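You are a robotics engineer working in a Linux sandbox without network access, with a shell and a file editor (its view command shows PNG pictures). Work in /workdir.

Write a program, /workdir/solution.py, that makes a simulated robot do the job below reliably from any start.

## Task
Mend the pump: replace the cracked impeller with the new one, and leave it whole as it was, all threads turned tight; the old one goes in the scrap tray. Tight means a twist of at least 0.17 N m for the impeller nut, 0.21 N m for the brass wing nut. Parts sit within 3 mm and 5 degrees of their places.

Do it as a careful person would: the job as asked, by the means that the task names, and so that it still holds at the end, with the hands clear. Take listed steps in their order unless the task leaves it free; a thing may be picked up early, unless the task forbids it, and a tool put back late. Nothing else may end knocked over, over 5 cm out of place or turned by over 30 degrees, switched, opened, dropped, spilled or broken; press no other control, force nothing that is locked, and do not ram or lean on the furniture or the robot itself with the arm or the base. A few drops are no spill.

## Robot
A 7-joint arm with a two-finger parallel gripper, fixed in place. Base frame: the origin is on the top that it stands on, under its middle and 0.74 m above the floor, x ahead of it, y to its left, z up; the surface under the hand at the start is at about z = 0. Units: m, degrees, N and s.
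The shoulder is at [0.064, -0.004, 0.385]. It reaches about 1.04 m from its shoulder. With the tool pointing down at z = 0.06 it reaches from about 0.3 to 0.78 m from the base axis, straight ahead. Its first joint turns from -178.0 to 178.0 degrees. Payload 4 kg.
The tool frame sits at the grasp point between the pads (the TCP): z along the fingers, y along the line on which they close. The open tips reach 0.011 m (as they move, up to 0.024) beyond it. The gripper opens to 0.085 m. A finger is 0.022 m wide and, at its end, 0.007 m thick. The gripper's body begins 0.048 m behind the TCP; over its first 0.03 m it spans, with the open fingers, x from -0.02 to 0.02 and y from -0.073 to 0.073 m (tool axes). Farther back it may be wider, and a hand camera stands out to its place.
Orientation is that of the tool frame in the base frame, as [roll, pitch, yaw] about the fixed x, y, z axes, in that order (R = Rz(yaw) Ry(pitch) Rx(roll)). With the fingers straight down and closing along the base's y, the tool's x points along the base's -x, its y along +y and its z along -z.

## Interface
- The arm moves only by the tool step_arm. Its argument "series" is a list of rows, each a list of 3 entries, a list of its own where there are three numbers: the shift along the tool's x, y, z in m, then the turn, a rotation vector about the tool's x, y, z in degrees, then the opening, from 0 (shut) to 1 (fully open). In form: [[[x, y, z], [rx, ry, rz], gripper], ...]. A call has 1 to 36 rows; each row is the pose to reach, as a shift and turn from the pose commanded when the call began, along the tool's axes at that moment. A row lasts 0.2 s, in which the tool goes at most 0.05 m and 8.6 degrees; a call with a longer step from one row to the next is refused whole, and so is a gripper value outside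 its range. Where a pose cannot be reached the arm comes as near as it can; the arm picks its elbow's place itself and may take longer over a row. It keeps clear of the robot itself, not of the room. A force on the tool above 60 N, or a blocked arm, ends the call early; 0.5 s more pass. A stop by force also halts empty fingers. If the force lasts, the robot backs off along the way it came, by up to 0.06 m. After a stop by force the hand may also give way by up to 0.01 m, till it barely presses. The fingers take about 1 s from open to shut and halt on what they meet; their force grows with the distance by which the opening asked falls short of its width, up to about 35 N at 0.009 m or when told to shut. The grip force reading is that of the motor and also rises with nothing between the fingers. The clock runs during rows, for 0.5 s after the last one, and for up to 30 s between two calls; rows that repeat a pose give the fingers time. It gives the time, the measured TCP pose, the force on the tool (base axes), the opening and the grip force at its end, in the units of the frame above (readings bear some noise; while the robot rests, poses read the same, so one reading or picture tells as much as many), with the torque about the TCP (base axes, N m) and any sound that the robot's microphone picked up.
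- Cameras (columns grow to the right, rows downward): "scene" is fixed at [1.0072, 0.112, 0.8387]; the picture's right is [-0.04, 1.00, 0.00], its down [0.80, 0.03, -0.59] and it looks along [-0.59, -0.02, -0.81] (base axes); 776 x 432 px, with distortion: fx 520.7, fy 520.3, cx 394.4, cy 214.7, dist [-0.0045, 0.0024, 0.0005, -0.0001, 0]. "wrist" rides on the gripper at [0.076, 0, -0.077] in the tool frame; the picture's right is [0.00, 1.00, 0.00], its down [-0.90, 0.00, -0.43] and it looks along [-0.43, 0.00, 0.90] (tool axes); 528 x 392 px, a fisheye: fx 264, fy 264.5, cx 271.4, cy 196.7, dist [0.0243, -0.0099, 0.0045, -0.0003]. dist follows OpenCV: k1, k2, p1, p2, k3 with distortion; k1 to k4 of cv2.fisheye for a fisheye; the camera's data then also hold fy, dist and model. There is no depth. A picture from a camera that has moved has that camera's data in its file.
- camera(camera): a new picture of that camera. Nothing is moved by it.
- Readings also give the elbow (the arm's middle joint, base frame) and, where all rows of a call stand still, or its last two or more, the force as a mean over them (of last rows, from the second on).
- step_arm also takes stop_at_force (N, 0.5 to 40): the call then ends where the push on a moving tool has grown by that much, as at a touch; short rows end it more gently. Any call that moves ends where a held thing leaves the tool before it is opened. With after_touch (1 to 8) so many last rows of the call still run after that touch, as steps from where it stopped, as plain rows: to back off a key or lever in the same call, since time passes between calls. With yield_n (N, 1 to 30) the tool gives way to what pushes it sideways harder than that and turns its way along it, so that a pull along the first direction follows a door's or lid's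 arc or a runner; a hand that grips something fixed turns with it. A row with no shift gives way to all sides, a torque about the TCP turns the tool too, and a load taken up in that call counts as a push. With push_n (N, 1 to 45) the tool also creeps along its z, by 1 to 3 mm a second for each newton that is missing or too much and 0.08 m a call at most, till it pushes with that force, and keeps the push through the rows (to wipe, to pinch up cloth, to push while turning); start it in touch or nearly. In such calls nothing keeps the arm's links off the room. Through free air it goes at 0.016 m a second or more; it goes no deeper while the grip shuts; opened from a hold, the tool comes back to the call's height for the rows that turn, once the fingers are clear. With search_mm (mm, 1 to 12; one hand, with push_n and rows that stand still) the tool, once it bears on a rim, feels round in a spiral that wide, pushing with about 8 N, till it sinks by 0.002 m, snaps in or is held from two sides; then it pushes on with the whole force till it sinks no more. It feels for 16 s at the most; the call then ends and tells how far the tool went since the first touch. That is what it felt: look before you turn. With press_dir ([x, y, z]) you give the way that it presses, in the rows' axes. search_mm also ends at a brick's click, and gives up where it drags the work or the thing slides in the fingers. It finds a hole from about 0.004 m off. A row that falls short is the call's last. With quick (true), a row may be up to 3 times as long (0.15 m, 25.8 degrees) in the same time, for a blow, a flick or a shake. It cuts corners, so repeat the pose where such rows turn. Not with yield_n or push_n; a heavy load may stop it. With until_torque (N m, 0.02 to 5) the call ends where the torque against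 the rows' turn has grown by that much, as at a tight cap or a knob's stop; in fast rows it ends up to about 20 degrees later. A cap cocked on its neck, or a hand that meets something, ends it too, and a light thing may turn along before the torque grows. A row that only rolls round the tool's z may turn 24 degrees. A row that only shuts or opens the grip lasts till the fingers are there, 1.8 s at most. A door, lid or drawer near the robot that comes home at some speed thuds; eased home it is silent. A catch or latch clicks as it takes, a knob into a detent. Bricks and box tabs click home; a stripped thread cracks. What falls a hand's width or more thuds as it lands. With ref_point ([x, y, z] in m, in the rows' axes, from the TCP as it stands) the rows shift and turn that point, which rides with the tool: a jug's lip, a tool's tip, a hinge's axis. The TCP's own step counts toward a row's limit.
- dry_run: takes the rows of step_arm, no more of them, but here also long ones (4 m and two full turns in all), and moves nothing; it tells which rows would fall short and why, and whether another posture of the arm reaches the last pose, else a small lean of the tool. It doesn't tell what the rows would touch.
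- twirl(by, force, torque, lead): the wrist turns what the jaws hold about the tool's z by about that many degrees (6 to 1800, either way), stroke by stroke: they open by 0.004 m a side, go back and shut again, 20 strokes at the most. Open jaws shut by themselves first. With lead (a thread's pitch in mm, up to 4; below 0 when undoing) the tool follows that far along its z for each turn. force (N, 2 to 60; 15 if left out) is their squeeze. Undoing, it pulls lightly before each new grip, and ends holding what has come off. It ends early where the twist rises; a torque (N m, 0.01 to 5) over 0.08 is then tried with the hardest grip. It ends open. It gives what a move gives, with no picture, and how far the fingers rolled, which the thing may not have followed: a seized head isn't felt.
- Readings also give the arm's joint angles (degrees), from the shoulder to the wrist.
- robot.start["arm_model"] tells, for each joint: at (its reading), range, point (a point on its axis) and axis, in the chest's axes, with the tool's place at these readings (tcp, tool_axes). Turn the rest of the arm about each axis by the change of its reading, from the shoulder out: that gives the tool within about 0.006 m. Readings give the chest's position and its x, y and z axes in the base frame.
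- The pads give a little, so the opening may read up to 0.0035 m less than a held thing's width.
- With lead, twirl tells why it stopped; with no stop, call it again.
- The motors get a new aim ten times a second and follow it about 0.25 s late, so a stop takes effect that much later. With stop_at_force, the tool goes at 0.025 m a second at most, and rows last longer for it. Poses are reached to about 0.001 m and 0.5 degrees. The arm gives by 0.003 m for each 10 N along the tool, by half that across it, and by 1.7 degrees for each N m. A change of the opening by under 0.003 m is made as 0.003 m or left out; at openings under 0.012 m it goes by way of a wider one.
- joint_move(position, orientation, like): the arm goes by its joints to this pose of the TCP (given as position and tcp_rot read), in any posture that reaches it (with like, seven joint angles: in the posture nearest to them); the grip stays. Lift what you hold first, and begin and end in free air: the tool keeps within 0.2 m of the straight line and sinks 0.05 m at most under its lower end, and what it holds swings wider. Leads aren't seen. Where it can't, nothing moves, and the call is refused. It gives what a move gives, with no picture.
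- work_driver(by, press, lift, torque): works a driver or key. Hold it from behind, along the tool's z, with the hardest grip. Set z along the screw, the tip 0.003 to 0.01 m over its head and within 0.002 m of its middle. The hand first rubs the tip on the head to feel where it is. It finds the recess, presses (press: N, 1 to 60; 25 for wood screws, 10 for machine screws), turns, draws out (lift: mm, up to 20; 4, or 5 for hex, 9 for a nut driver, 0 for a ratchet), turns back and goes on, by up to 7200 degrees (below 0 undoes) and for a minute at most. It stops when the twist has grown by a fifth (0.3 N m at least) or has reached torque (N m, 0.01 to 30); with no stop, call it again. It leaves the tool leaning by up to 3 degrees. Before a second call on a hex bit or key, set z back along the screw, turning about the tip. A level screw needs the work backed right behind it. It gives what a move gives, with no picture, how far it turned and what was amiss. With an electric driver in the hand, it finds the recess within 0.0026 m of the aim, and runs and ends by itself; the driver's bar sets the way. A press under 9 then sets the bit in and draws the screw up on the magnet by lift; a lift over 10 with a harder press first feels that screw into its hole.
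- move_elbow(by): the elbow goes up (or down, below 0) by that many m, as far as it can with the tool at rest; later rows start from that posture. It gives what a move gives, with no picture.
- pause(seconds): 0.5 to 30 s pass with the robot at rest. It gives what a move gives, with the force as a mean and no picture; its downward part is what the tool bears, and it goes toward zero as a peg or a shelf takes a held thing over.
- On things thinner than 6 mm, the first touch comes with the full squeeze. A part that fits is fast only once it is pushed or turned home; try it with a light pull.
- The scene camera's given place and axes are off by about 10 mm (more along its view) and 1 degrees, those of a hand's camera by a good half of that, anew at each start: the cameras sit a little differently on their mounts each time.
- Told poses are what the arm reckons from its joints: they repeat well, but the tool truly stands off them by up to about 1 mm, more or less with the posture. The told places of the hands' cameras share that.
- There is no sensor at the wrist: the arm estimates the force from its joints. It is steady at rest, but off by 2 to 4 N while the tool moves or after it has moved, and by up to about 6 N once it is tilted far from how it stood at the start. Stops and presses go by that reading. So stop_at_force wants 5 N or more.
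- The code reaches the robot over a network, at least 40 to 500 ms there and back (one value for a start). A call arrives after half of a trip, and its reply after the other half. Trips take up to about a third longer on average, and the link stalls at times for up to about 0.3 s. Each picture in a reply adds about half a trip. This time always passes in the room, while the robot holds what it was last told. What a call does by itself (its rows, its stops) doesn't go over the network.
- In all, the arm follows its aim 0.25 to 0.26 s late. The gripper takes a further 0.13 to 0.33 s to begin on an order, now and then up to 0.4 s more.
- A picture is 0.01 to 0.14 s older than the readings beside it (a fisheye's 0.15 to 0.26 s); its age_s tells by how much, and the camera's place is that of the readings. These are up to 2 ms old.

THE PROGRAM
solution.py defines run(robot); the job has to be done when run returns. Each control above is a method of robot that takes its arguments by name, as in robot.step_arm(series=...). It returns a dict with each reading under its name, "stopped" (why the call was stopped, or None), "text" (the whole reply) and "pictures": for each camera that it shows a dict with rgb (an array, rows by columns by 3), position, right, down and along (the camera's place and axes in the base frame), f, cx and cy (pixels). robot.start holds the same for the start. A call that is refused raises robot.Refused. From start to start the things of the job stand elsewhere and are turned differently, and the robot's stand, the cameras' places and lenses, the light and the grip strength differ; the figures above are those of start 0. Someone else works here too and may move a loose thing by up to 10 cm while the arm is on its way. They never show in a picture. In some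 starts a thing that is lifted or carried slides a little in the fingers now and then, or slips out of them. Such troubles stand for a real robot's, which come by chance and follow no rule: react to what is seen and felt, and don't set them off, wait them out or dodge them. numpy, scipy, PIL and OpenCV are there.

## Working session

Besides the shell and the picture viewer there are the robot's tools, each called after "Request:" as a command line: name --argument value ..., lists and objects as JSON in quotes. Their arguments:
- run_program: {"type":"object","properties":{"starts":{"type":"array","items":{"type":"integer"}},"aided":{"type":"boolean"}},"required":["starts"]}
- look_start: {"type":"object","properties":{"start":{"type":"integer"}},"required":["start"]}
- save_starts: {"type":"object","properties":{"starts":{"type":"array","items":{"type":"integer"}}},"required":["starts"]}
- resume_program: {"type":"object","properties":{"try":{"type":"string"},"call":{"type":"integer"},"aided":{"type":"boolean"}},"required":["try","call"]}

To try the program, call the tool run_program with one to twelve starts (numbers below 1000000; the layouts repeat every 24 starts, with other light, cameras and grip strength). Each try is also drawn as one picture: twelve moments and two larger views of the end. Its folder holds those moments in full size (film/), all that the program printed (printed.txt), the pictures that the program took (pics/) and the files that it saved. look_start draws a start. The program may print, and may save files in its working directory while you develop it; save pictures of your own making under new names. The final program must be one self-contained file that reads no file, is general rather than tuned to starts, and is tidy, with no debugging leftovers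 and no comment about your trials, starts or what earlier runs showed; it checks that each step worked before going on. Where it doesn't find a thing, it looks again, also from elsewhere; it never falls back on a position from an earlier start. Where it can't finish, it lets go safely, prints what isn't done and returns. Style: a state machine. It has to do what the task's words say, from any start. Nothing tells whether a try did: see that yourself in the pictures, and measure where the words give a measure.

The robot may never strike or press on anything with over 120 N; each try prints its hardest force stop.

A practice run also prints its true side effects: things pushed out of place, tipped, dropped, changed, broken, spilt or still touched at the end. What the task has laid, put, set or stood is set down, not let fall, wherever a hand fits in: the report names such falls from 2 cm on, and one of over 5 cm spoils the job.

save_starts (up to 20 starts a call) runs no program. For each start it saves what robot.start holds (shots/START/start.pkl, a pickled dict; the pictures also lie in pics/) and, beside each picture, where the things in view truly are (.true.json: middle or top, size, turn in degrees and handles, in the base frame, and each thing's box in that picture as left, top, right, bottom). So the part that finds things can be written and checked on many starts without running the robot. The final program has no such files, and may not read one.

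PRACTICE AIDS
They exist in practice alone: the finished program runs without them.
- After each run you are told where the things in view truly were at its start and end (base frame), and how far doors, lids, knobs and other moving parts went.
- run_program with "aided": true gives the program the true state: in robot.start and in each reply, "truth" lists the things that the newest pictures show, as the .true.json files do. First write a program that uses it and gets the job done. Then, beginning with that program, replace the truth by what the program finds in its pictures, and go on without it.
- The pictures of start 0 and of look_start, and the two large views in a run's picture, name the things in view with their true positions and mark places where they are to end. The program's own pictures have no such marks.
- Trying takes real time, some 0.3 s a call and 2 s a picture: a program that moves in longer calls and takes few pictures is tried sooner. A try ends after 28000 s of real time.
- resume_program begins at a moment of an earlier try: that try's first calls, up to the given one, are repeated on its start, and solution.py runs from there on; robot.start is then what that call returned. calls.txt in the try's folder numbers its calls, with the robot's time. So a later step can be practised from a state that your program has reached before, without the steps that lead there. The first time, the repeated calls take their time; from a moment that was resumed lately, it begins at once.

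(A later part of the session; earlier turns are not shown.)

```bash
cd /workdir && wc -l dev/*.py && cat dev/10_head.py dev/15_shapes.py dev/dbg.py
```

```text
   42 dev/10_head.py
   78 dev/15_shapes.py
  208 dev/20_hand.py
  267 dev/30_sight.py
  128 dev/aided.py
   65 dev/base.py
   11 dev/chroma.py
   14 dev/dbg.py
   30 dev/dims.py
   67 dev/dimsfit.py
  142 dev/drops.py
   11 dev/e1.py
   20 dev/e2.py
   89 dev/hand.py
   13 dev/moved.py
   30 dev/off.py
   19 dev/sheet.py
   12 dev/t_fell.py
   17 dev/t_find.py
   10 dev/t_map.py
 1273 total
"""Mends the drain pump: strips it, swaps the impeller, builds it up again and tightens it.

Lengths are in metres and angles in degrees, in the robot's base frame. A part's own frame has
its origin in the middle of its foot; the pump's x runs along its studs.
"""
import copy
import itertools
from collections import namedtuple

import cv2
import numpy as np
from scipy import ndimage
from scipy.optimize import least_squares
from scipy.spatial.transform import Rotation

FULL_OPEN = 0.085
SHOULDER_Z = 0.385
WRIST_LENGTH = 0.31
ARM_NEAR, ARM_FAR = 0.25, 0.715     # span from shoulder to wrist that the arm is asked for
TRAVEL_Z = 0.21


class Trouble(Exception):
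    """A step did not go as it should."""


def wrap(angle, period=360.0):
    return (angle + period / 2) % period - period / 2


def unit(heading):
    return np.array([np.cos(np.radians(heading)), np.sin(np.radians(heading))])


def bearing_of(vector):
    return np.degrees(np.arctan2(vector[1], vector[0]))


def at(xy, z):
    return np.array([xy[0], xy[1], z], float)


# ---------------------------------------------------------------- the things

Pose = namedtuple("Pose", "rot place")
Piece = namedtuple("Piece", "solids colour side_up", defaults=[None])
Kind = namedtuple("Kind", "name shape pieces radius height period rests")


def spin(axes, angles):
    return Rotation.from_euler(axes, angles, degrees=True).as_matrix()


def upright(xy, z, yaw):
    return Pose(spin("z", yaw), at(xy, z))


def put(points, pose):
    return np.asarray(points) @ pose.rot.T + pose.place


def yaw_of(pose):
    return bearing_of(pose.rot[:, 0])


def tilt_of(pose):
    return np.degrees(np.arccos(np.clip(pose.rot[2, 2], -1, 1)))


def drum(radius, low, high, x=0.0, y=0.0, sides=40):
    """The corners of an upright round bar; this and the other shapes are given in millimetres."""
    ring = unit(np.arange(sides) * 360 / sides).T * radius + [x, y]
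    return np.vstack([np.column_stack([ring, np.full(sides, z)]) for z in (low, high)]) / 1000


def pipe(radius, start, end, x, z):
    return drum(radius, start, end, x, z, 20)[:, [0, 2, 1]]


def plate(corners, thickness):
    return np.array([[x, y, z] for x, z in corners for y in (-thickness / 2, thickness / 2)]) / 1000


def face(radius, z, colour, side_up):
    return Piece([drum(radius, z, z)[:40]], colour, side_up)


WING_PLATE = np.array([(5, 1), (12, 5), (15.7, 11.5), (15.4, 17.8), (12.2, 19.8), (8.4, 17.5)])
WING_SHAPE = [drum(7.8, 0, 10, sides=20), plate(WING_PLATE, 3.4), plate(WING_PLATE * [-1, 1], 3.4)]
MOTOR_SHAPE = [drum(56, 0, 20), drum(48, 0, 75), drum(51, 68.5, 78), pipe(7, 40, 71.5, 0, 10),
               np.vstack([drum(11, 68.5, 78, x, sides=20) for x in (-62, 62)])]
HOUSING_SHAPE = [drum(47, 0, 29), drum(22, 0, 52), pipe(12.3, -20, -81.5, 16, 14.5),
                 drum(10.6, 0, 32, -62, sides=20), drum(10.6, 0, 32, 62, sides=20),
                 plate([(-60, 0), (60, 0), (60, 25.5), (-60, 25.5)], 14.4)]
IMPELLER_SHAPE = [drum(28, 0, 3), drum(11, 0, 25, sides=20), np.vstack([drum(24, 0, 7), drum(11, 0, 17)])]
NUT_SHAPE = [drum(12, 3, 15), drum(7.5, 0, 15, sides=20)]
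TRAY_SHAPE = [np.vstack([drum(12, 0, 32, x, y, 12) for x in (-58, 58) for y in (-43, 43)])]
STUDS = np.array([[-0.062, 0, 0.110], [0.062, 0, 0.110]])
FLANGE_Z = 0.078
CLOSED_SHAPE = MOTOR_SHAPE + [solid + [0, 0, FLANGE_Z] for solid in HOUSING_SHAPE]

# The ways in which a thing can lie: turned about its own z, then tipped about x.
STANDING = [(0, 0)]
IMPELLER_RESTS = STANDING + [(0, 141), (0, 180)]
IMPELLER_BORES = [face(6.5, 25, "hole", 1), face(6.0, 0, "hole", -1)]
MOTOR = Kind("motor", MOTOR_SHAPE, [Piece(MOTOR_SHAPE, "dark")], 0.056, 0.078, 360, STANDING)
CLOSED = Kind("closed pump", CLOSED_SHAPE, [Piece(CLOSED_SHAPE, "dark")], 0.056, 0.13, 360, STANDING)
PUMP = CLOSED._replace(pieces=CLOSED.pieces + [Piece([s + stud for s in WING_SHAPE for stud in STUDS], "brass")])
TRAY = Kind("scrap tray", TRAY_SHAPE, [Piece(TRAY_SHAPE, "red")], 0.06, 0.032, 180, STANDING)
WING = Kind("wing nut", WING_SHAPE, [Piece(WING_SHAPE, "brass")], 0.01, 0.02, 180,
            STANDING + [(22, 90), (-22, 90), (0, 122), (0, 180)])
HOUSING = Kind("housing", HOUSING_SHAPE, [Piece(HOUSING_SHAPE, "dark")], 0.047, 0.052, 360, STANDING + [(0, 180)])
NUT = Kind("impeller nut", NUT_SHAPE, [face(12, 15, "grey", 1), face(12, 3, "grey", -1), Piece(NUT_SHAPE, "grey", 0),
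                                       face(4.2, 15, "hole", 1), face(4.6, 0, "hole", -1)],
           0.012, 0.015, 15, STANDING + [(0, 90), (0, 180)])
NEW = Kind("new impeller", IMPELLER_SHAPE, [Piece(IMPELLER_SHAPE, "grey")] + IMPELLER_BORES,
           0.028, 0.025, 60, IMPELLER_RESTS)
OLD = NEW._replace(name="cracked impeller", pieces=[Piece(IMPELLER_SHAPE, "brass")] + IMPELLER_BORES)


import pickle as _pk, time as _tm
_N = [0]
def trace(hand, reply):
    known=('time','position','tcp_rot','contact_force','wrist_torque','finger_gap','gripper_force','joint angles','elbow','chest','joints allow','mean force','truth','taken')
    ex=[l for l in reply['text'].split('\n') if not l.startswith(known) and 'as much as was asked' not in l and 'amount asked' not in l]
    if ex: log('   !!', reply['time'], ' | '.join(ex)[:300])
    with open('trace.txt','a') as f: print(reply['time'],reply['position'],reply['tcp_rot'],reply['contact_force'],reply['wrist_torque'],reply['finger_gap'],reply['gripper_force'],reply['joint angles'],(reply['stopped'] or '')[:60],file=f)
def dump(tag, reply, extra=None):
    _N[0]+=1
    r=dict(reply); r['extra']=extra
    _pk.dump(r,open(f'{_N[0]:03d}_{tag}.pkl','wb'))
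def log(*a):
    with open('log.txt','a') as f: print(*[np.round(x,4) if isinstance(x,(np.ndarray,float,np.floating)) else x for x in a],file=f)
```

```bash
cd /workdir && cat dev/20_hand.py
```

```text
# ---------------------------------------------------------------- the arm

Aim = namedtuple("Aim", "place heading pitch rot opening")


def tool_axes(heading, pitch):
    return spin("z", heading) @ np.diag([1.0, -1.0, -1.0]) @ spin("y", pitch)


class Hand:
    """Moves the tool by place, heading (the direction of its x) and pitch (fingers from down toward the heading)."""

    def __init__(self, robot):
        self.robot = robot
        start = robot.start
        self.shoulder = np.array(start["chest position"][:2]) + start["arm_model"]["point"][0][:2]
        self.note(start)
        self.opening, self.pitch = min(self.gap, FULL_OPEN), 0.0
        self.resync()

    def note(self, reply):
        self.pos = np.array(reply["position"], float)
        self.rot = Rotation.from_euler("xyz", reply["tcp_rot"], degrees=True).as_matrix()
        self.gap = reply["finger_gap"]
        self.twist = reply["wrist_torque"][2]
        self.joints = reply["joint angles"]
        trace(self, reply)  # DEV
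        return reply

    def resync(self, near=None):
        """Takes the measured pose as the commanded one."""
        near = self.bearing(self.pos) + self.joints[6] if near is None else near
        self.aim, self.aim_rot = self.pos.copy(), self.rot.copy()
        self.heading = near + wrap(bearing_of(self.rot[:, 1]) + 90 - near)

    def bearing(self, place):
        """The heading at which the wrist is in the middle of its range."""
        return bearing_of(place[:2] - self.shoulder)

    def reach(self, place):
        return np.linalg.norm(place[:2] - self.shoulder)

    def handy(self, place, heading, period=360.0, about=0.0):
        """The equal of this heading that lies nearest the middle of the wrist's range."""
        middle = self.bearing(place) + about
        return middle + wrap(heading - middle, period)

    def lean(self, wrist):
        """Degrees by which the fingers must swing outward (below 0: inward) to bring this wrist within reach."""
        r = self.reach(wrist)
        far = np.sqrt(max(ARM_FAR ** 2 - (wrist[2] - SHOULDER_Z) ** 2, 0.1))
        return np.degrees(np.arcsin(np.clip((r - np.clip(r, ARM_NEAR, far)) / WRIST_LENGTH, -0.7, 0.7)))

    def attitude(self, place, heading, pitch=0.0):
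        rot = tool_axes(heading, pitch)
        wrist = place - WRIST_LENGTH * rot[:, 2]
        return Rotation.from_rotvec(at(unit(self.bearing(wrist) - 90), 0) * self.lean(wrist), True).as_matrix() @ rot

    def path(self, start, place, heading, pitch, step, turn):
        """Poses along the straight line from a pose on, no farther apart than asked."""
        first, last = np.append(start.place, start[1:3]), np.append(place, [heading, pitch])
        slip = Rotation.from_matrix(self.attitude(*start[:3]).T @ start.rot).as_rotvec()
        count = int(max(1, np.ceil(np.linalg.norm(place - start.place) / step),
                        np.ceil(abs(heading - start.heading) / turn - 1e-6)))
        while True:
            poses = []
            for share in np.arange(1, count + 1) / count:
                *xyz, h, p = first + share * (last - first)
                rot = self.attitude(np.array(xyz), h, p) @ Rotation.from_rotvec((1 - share) * slip).as_matrix()
                poses.append(Aim(np.array(xyz), h, p, rot, start.opening))
            widest = max(Rotation.from_matrix(a.rot.T @ b.rot).magnitude() for a, b in zip([start] + poses, poses))
            if np.degrees(widest) < max(turn, 7.5) + 1 or count > 300:
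                return poses
            count += 1 + count // 4

    def commanded(self):
        return Aim(self.aim, self.heading, self.pitch, self.aim_rot, self.opening)

    def rows(self, poses):
        return [[(self.aim_rot.T @ (pose.place - self.aim)).tolist(),
                 Rotation.from_matrix(self.aim_rot.T @ pose.rot).as_rotvec(degrees=True).tolist(),
                 pose.opening / FULL_OPEN] for pose in poses]

    def follow(self, poses, **guard):
        """Runs through these poses, one a row; False if a guard ended it early."""
        for k in range(0, len(poses), 36):
            part = poses[k:k + 36]
            reply = self.note(self.robot.step_arm(series=self.rows(part), **guard))
            if reply["stopped"] or "out of reach" in reply["text"]:
                self.ended_early(reply, part, guard)
                return False
            self.aim, self.heading, self.pitch, self.aim_rot, self.opening = part[-1]
        return True

    def move(self, place=None, heading=None, pitch=None, step=0.04, turn=7.5, rest=0, free=True, **guard):
        """Goes there in a straight line and stays for `rest` rows; False if a guard ended it early.

        `free` says that nothing holds the tool, so that its measured pose may correct the reckoned one.
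        """
        place = self.aim if place is None else np.array(place, float)
        poses = self.path(self.commanded(), place, self.heading if heading is None else heading,
                          self.pitch if pitch is None else pitch, step, turn)
        if not self.follow(poses + poses[-1:] * rest, **guard):
            return False
        if free:
            self.settle()
        return True

    def settle(self):
        self.aim = self.aim + 0.3 * (self.pos - self.aim)
        drift = Rotation.from_matrix(self.aim_rot.T @ self.rot).as_rotvec()
        self.aim_rot = self.aim_rot @ Rotation.from_rotvec(0.3 * drift).as_matrix()

    def strokes(self, turns, pitch, opening, turn=22.6):
        """Turns a nut by these angles (anticlockwise from above), going back by half a turn between them.

        The fingers begin round the nut and end shut on it. A None among the angles only goes back.
        """
        poses = [self.commanded()]
        for k, angle in enumerate(turns):
            if k:
                back = -180 * np.sign(turns[-1])
                poses.append(poses[-1]._replace(opening=opening))
                poses += self.path(poses[-1], poses[-1].place, poses[-1].heading + back, 0, 1, 22.6)
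            if angle:
                poses.append(poses[-1]._replace(opening=0.0))
                lead = np.array([0, 0, pitch * angle / 360])
                poses += self.path(poses[-1], poses[-1].place + lead, poses[-1].heading + angle, 0, 1, turn)
                poses.append(poses[-1])
        self.follow(poses[1:])

    def ended_early(self, reply, poses, guard):
        """Works out the commanded pose after a stop; a stop that no guard asked for is trouble."""
        place, heading = poses[-1][:2]
        start, first = self.aim, self.heading
        nearest = min([self.commanded()] + poses, key=lambda pose: np.linalg.norm(pose.rot - self.rot)
                      + 10 * np.linalg.norm(pose.place - self.pos))
        self.pitch = nearest.pitch
        self.resync(nearest.heading)
        if not (guard and "asked" in (reply["stopped"] or "")):
            raise Trouble("the arm stopped: " + (reply["stopped"] or "out of reach"))
        if abs(heading - first) > 1:
            share = (self.heading - first) / (heading - first)
        else:
            share = (self.pos - start) @ (place - start) / max((place - start) @ (place - start), 1e-10)
        share = np.clip(share, 0, 1)
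        self.aim, self.heading = start + share * (place - start), first + share * (heading - first)
        self.aim_rot = self.attitude(self.aim, self.heading, self.pitch)

    def roll(self, degrees, rise=0.0, turn=20.0, **guard):
        """Turns about the vertical, anticlockwise from above, in touch with the work."""
        return self.move(self.aim + [0, 0, rise], self.heading + degrees, turn=turn, free=False, **guard)

    def grip(self, opening):
        self.opening = opening
        self.note(self.robot.step_arm(series=[[[0, 0, 0], [0, 0, 0], opening / FULL_OPEN]]))
        return self.gap

    def rise(self, z, step=0.02):
        if self.aim[2] < z - 0.001:
            self.move(at(self.aim, z), step=step)

    def travel(self, place, heading, z=TRAVEL_Z):
        """Up, across at a height that clears the pump, and no lower than that."""
        self.rise(z)
        self.move(at(place, z), heading, 0.0, rest=2)

    def line_up(self, place):
        """Comes to rest at a place in free air, taking out what the arm fell short by."""
        self.move(place, step=0.02, rest=1)
        if np.linalg.norm((place - self.pos)[:2]) > 0.0004:
            self.move(self.aim + 0.7 * at(place - self.pos, 0), rest=1, free=False)

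    def feel_down(self, z, force=5.0, step=0.0025):
        """Lowers the tool to z or till it rests on something; True if it does."""
        for _ in range(6):
            before = self.pos[2]
            if self.move(at(self.aim, z), step=step, free=False, stop_at_force=force):
                return False
            if before - self.pos[2] < 0.0008:
                break
        return True

    def comes_free(self):
        """Pulls lightly on the gripped nut: does it lift? If not, the tool goes back."""
        aim, before = self.aim, self.pos[2]
        self.move(aim + [0, 0, 0.005], step=0.001, free=False, stop_at_force=6.0)
        if self.pos[2] - before > 0.003:
            return True
        self.move(aim, free=False)
        return False

    def tidy_posture(self, place, heading):
        """Goes by the joints to a pose, with the elbow up and the wrist unwound."""
        bearing = self.bearing(place)
        rot = self.attitude(place, heading)
        self.note(self.robot.joint_move(
            position=place.tolist(), orientation=Rotation.from_matrix(rot).as_euler("xyz", degrees=True).tolist(),
            like=[float(bearing), 25.0, 0.0, 100.0, 0.0, 55.0, float(heading - bearing)]))
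        self.pitch = 0.0
        self.resync(heading)

    def awkward(self):
        """Has the elbow swung far out, or the wrist flipped over?"""
        off_middle = self.joints[6] - (self.heading - self.bearing(self.pos))
        return abs(self.joints[2]) > 55 or abs(self.joints[4]) > 70 or abs(off_middle) > 60
```

```bash
cd /workdir && cat dev/30_sight.py
```

```text
# ---------------------------------------------------------------- sight

ON_BENCH = np.array([0.01, 0.01, 0, 0, 0, 0.2])         # how far a fit may shift and turn a pose
ANYHOW = np.array([0.01, 0.01, 0.01, 0.2, 0.2, 0.2])
MOUNT_SLACK = np.array([0.005, 0.005, 0.008, 0.01, 0.01, 0.01])

Sighting = namedtuple("Sighting", "pose quality")


def ramp(x, low, high):
    return np.clip((x - low) / (high - low), 0, 1).astype(np.float32)


def sample(image, pixels):
    flat = pixels.reshape(-1, 2)
    return ndimage.map_coordinates(image, [flat[:, 1], flat[:, 0]], order=1, mode="nearest").reshape(pixels.shape[:-1])


class View:
    """A picture of the hand camera, taken with the fingers wide open, and what its colours say.

    `shade` tells for each colour how surely a pixel has it; `relief` falls at the edge of such a thing.
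    `mount` is the camera's shift and turn from where it is told to sit, shared by all views.
    """

    def __init__(self, picture, mount):
        self.picture, self.mount = picture, mount
        self.place = np.array(picture["position"], float)
        self.axes = Rotation.from_matrix(np.column_stack([picture[k] for k in ("right", "down", "along")])).as_matrix()
        self.focal = np.array([picture["f"], picture["fy"]])
        self.centre = np.array([picture["cx"], picture["cy"]])
        rows, cols = np.indices(picture["rgb"].shape[:2])
        across, down = np.abs(cols - self.centre[0]) / self.focal[0], (rows - self.centre[1]) / self.focal[1]
        fingers = down > np.interp(across, [0, 0.2, 0.31, 0.47, 0.54, 0.72, 1], [0.5, 0.47, 0.11, 0.11, 0.28, 0.3, 0.55])
        self.clear = ndimage.binary_erosion(~fingers & (np.hypot(across, down) < 1.05), iterations=2).astype(np.float32)
        self.read_colours((self.clear > 0) & (np.hypot(across, down) < 0.6))

    def read_colours(self, middle):
        """Sorts the pixels by how they differ from the bench; ratios of colours hardly change in shadow."""
        self.logs = np.log(cv2.GaussianBlur(self.picture["rgb"].astype(np.float32), (0, 0), 0.8) + 6)
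        red, green, blue = np.moveaxis(self.logs, 2, 0)
        cool, rosy = blue - (red + green) / 2, red - green
        bench = middle & (green > np.median(green[middle]) - 0.3)
        bench &= np.abs(cool - np.percentile(cool[bench], 25)) < 0.06
        cool, rosy, light = (x - np.median(x[bench]) for x in (cool, rosy, green))
        nearby = (cv2.medianBlur(np.clip(128 + 500 * cool, 88, 143).astype(np.uint8), 111) - 128.0) / 500
        tray = ramp(rosy + 0.8 * cool, 0.25, 0.45)
        self.shade = {
            "dark": ramp(light, -0.3, -0.7) * ramp(cool - nearby, -0.02, 0.06),
            "grey": ramp(cool - nearby, 0.025, 0.07) * ramp(light, -1.5, -1.1),
            "brass": ramp(cool, -0.2, -0.4) * (1 - tray),
            "red": tray,
            "bench": ramp(np.abs(cool + 0.045), 0.11, 0.08) * ramp(light, -1.4, -1.1) * (1 - tray)}
        self.relief = {"dark": np.exp(green) / -60, "hole": light / -0.8, "grey": np.clip(cool, -0.15, 0.2) / 0.09,
                       "brass": np.clip(cool, -0.7, 0.05) / -0.45 * (1 - tray), "red": tray}

    def without(self, solids):
        """This view, blind where these solids are."""
        view = copy.copy(self)
        if solids:
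            view.clear = self.clear * (1 - cv2.dilate(self.outline(solids)[2], np.ones((3, 3), np.uint8)))
        return view

    def compared(self, earlier):
        """This view, with all that has changed since an earlier one from the same place counted as grey."""
        view = copy.copy(self)
        change = self.logs - earlier.logs
        change = np.abs(change - np.median(change[self.clear > 0], axis=0)).max(axis=2)
        changed = ramp(cv2.GaussianBlur(change, (0, 0), 1.5), 0.12, 0.3)
        view.shade, view.relief = {**self.shade, "grey": changed}, {**self.relief, "grey": changed}
        return view

    def project(self, points, mount=None):
        mount = self.mount if mount is None else mount
        local = ((points - self.place) @ self.axes - mount[:3]) @ Rotation.from_rotvec(mount[3:]).as_matrix()
        off_axis = np.maximum(np.hypot(local[..., 0], local[..., 1]), 1e-9)
        angle = np.minimum(np.arctan2(off_axis, local[..., 2]), 1.5)
        bent = angle * np.polyval([*self.picture["dist"][::-1], 1], angle ** 2)
        return self.centre + self.focal * local[..., :2] * (bent / off_axis)[..., None]

    def outline(self, solids, spacing=2.0):
        """Points of these convex solids that lie on their joint silhouette, its normals, and its area as a mask."""
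        mask = np.zeros(self.clear.shape, np.uint8)
        points, normals = [], []
        for solid in solids:
            pixels = self.project(solid)
            hull = cv2.convexHull(pixels.astype(np.float32), returnPoints=False)[:, 0]
            cv2.fillConvexPoly(mask, np.round(pixels[hull] * 16).astype(np.int32), 1, shift=4)
            loop = np.append(hull, hull[0])
            sides = np.diff(pixels[loop], axis=0)
            run = np.append(0, np.cumsum(np.linalg.norm(sides, axis=1) + 1e-6))
            steps = np.interp(np.arange(spacing / 2, run[-1], spacing), run, np.arange(len(loop)))
            side, share = steps.astype(int), (steps % 1)[:, None]
            points.append(solid[loop[side]] * (1 - share) + solid[loop[side + 1]] * share)
            normals.append(sides[side][:, ::-1] * [1, -1] / np.diff(run)[side, None])
        points, normals = np.vstack(points), np.vstack(normals)
        outside = self.project(points) + 2.2 * normals
        keep = (sample(mask, outside) == 0) & (sample(self.clear, outside) > 0.9)
        return points[keep], normals[keep], mask

    def edges(self, points, normals, colour, reach):
        """The picture's edge of that colour nearest to each point of an outline, and how clear it is."""
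        pixels = self.project(points)
        offsets = np.arange(-reach - 2, reach + 2.1, 0.5)
        profile = sample(self.relief[colour], pixels[:, None] + offsets[:, None] * normals[:, None])
        fall = np.clip(profile[:, :-4] - profile[:, 4:], 0, None)
        offsets = offsets[2:-2]
        best = offsets[np.argmax(fall * np.exp(-(offsets / reach) ** 2), axis=1)]
        weight = fall ** 2 * (np.abs(offsets - best[:, None]) < 1.6) + 1e-9
        found = pixels + (weight @ offsets / weight.sum(axis=1))[:, None] * normals
        return found, ramp(np.sqrt(weight.max(axis=1)), 0.12, 0.35)

    def matches(self, kind, pose, reach):
        """For each piece that shows: outline points in the thing's frame, normals, the edges found, their weight."""
        for piece in showing(kind, pose.rot):
            points, normals, _ = self.outline([put(solid, pose) for solid in piece.solids])
            if len(points):
                found, weight = self.edges(points, normals, piece.colour, reach)
                if piece.colour == "dark":
                    weight = weight * (1 - sample(self.shade["brass"], found + 2 * normals))
                yield (points - pose.place) @ pose.rot, normals, found, weight


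def showing(kind, rot):
    """The pieces of a thing that can be seen from above when it lies so."""
    side = np.sign(rot[2, 2]) * (abs(rot[2, 2]) > 0.6)
    return [piece for piece in kind.pieces if piece.side_up in (None, side)]


def core(piece):
    """Points just inside the corners of a piece."""
    corners = [solid[::max(1, len(solid) // 14)] for solid in piece.solids]
    return np.vstack([0.8 * points + 0.2 * points.mean(axis=0) for points in corners])


def filling(views, colour, points):
    """The share of these points (along the last axis but one) that show the colour."""
    shown, seen = 0.0, 0.1 * points.shape[-2]
    for view in views:
        pixels = view.project(points)
        clear = sample(view.clear, pixels)
        shown = shown + (clear * sample(view.shade[colour], pixels)).sum(axis=-1)
        seen = seen + clear.sum(axis=-1)
    return shown / seen * (1 + 0.1 / len(views))


def nudged(pose, change):
    return Pose(Rotation.from_rotvec(change[3:]).as_matrix() @ pose.rot, pose.place + change[:3])


def fit(views, kind, pose, slack=ON_BENCH, reaches=(5, 3, 2, 2), calibrate=False):
    """Draws a thing's outline onto the edges in the views; `calibrate` corrects the camera's mount as well."""
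    if kind.period < 90 and abs(pose.rot[2, 2]) > 0.99:
        slack = slack * [1, 1, 1, 1, 1, 0]
    free, mount = np.flatnonzero(np.concatenate([slack, MOUNT_SLACK * calibrate])), views[0].mount
    state = np.concatenate([np.zeros(6), mount / MOUNT_SLACK])

    def misses(state, matches):
        now = nudged(pose, state[:6] * slack)
        return np.concatenate([((view.project(put(points, now), state[6:] * MOUNT_SLACK) - found) * normals).sum(1)
                               for view, points, normals, found, _ in matches])

    for reach in reaches:
        matches = [(view, *match) for view in views
                   for match in view.matches(kind, nudged(pose, state[:6] * slack), reach)]
        if not matches:
            return Sighting(pose, 0.0)
        clearness = np.concatenate([match[4] for match in matches])
        miss = misses(state, matches)
        slope = np.column_stack([(misses(state + 0.01 * np.eye(12)[k], matches) - miss) / 0.01 for k in free])
        step = np.zeros(len(free))
        for _ in range(4):
            weighted = slope.T * clearness / (1 + ((miss + slope @ step) * 3 / reach) ** 2)
            step = -np.linalg.solve(weighted @ slope + np.eye(len(free)), weighted @ miss + state[free])
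        state[free] += step
        mount[:] = state[6:] * MOUNT_SLACK
    support = np.sum(clearness * ramp(np.abs(misses(state, matches)), 1.6, 0.6)) / (len(clearness) + 5)
    pose = nudged(pose, state[:6] * slack)
    body = showing(kind, pose.rot)[0]
    return Sighting(pose, support * filling(views, body.colour, put(core(body), pose)))


def hex_yaw(views, pose):
    """The yaw of a standing impeller, from the six dark corners of its bore."""
    angles = np.arange(0, 360, 2.0)
    wave = 0j
    for view, radius in itertools.product(views, (0.0062, 0.0066, 0.007)):
        ring = pose.place + np.column_stack([radius * unit(angles).T, np.full(len(angles), NEW.height)])
        wave += sample(view.relief["hole"], view.project(ring)) @ np.exp(6j * np.radians(angles))
    return np.angle(wave, deg=True) / 6 - 30


def grid(centre, radius, cell):
    steps = np.arange(-radius, radius + cell / 2, cell)
    return np.stack(np.meshgrid(steps + centre[0], steps + centre[1], indexing="ij"), axis=-1)


def at_height(places, z):
    return np.concatenate([places, np.full(places.shape[:-1] + (1,), z)], axis=-1)


def patches(views, kind, centre, radius, heights):
    """Points round the centre that have the thing's colour over its size and no farther, the likeliest first."""
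    places = grid(centre, radius + 2 * kind.radius, kind.radius / 4)
    points = np.stack([at_height(places, z) for z in heights])
    colour = filling(views, kind.pieces[0].colour, points[..., None, :])
    response = ndimage.gaussian_filter(colour, (0, 2.4, 2.4)) - ndimage.gaussian_filter(colour, (0, 6.5, 6.5))
    peak = (response == ndimage.maximum_filter(response, (5, 7, 7))) & (response > 0.1)
    peak &= np.linalg.norm(places - centre[:2], axis=-1) < radius
    return points[peak][np.argsort(-response[peak])]


def resting_poses(views, kind, place, floor):
    """For each way of lying, the poses about this place that the colours bear out best."""
    shifts = at_height(grid(place, 0.4 * kind.radius, 0.1 * kind.radius).reshape(-1, 2), 0)
    for turn, tip in kind.rests:
        rest = spin("zx", [turn, tip])
        period = kind.period if tip % 180 == 0 else 360
        yaws = np.arange(0, period if period > 90 else 1, 10)
        rots = spin("z", yaws) @ rest
        offsets = -rots[:, :, 2] * [1, 1, 0] * kind.height / 2 + [0, 0, floor - (np.vstack(kind.shape) @ rest[2]).min()]
        body = showing(kind, rest)[0]
        points = np.einsum("yij,pj->ypi", rots, core(body)) + offsets[:, None]
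        score = filling(views, body.colour, points[:, None] + shifts[:, None])
        order = np.argsort(-score.max(axis=1))
        others = [k for k in order if abs(wrap(yaws[k] - yaws[order[0]], period)) > 0.2 * period]
        for k in [order[0]] + others[:1]:
            yield Pose(rots[k], np.average(shifts, axis=0, weights=np.exp(40 * score[k])) + offsets[k])


def any_poses(views, kind, place, floor):
    """Poses of any tilt about this place and above the floor, bred to fill the thing's colour."""
    rng = np.random.default_rng(0)
    body, middle = Piece(kind.shape, kind.pieces[0].colour), np.array([0, 0, kind.height / 2])
    points, families, brood = core(body) - middle, 40, 40
    rots, places = Rotation.random(families, random_state=1).as_matrix(), np.tile(place, (families, 1))
    for spread in 0.6 * 0.7 ** np.arange(7):
        turns = Rotation.from_rotvec(rng.normal(0, spread, (families * brood, 3))).as_matrix()
        new_rots = turns.reshape(families, brood, 3, 3) @ rots[:, None]
        new_places = places[:, None] + rng.normal(0, 0.5 * spread * kind.radius, (families, brood, 3))
        new_rots[:, 0], new_places[:, 0] = rots, places
        clouds = np.einsum("fbij,pj->fbpi", new_rots, points) + new_places[:, :, None]
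        score = filling(views, body.colour, clouds) - 20 * np.clip(floor - clouds[..., 2].min(axis=-1), 0, None)
        best = np.arange(families), score.argmax(axis=1)
        rots, places, score = new_rots[best], new_places[best], score[best]
    return [Pose(rots[k], places[k] - rots[k] @ middle) for k in np.argsort(-score)[:8]]


def best_of(sightings):
    return max(sightings, key=lambda sighting: sighting.quality, default=Sighting(None, 0.0))


def find(views, kind, centre, radius, floor=0.0):
    """The best sighting of a thing that rests on a level floor within this circle."""
    return best_of(fit(views, kind, pose)
                   for place in patches(views, kind, centre, radius, [floor + kind.height / 2])[:4]
                   for pose in resting_poses(views, kind, place, floor))


def find_askew(views, kind, centre, radius, low, high):
    """The best sighting of a thing that lies anyhow within this circle and between these heights."""
    heights = np.arange(low + kind.height / 2, high, kind.height / 3)
    return best_of(fit(views, kind, pose, ANYHOW, (8, 5, 3, 2, 2))
                   for place in patches(views, kind, centre, radius, heights)[:2]
                   for pose in any_poses(views, kind, place, low))
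```

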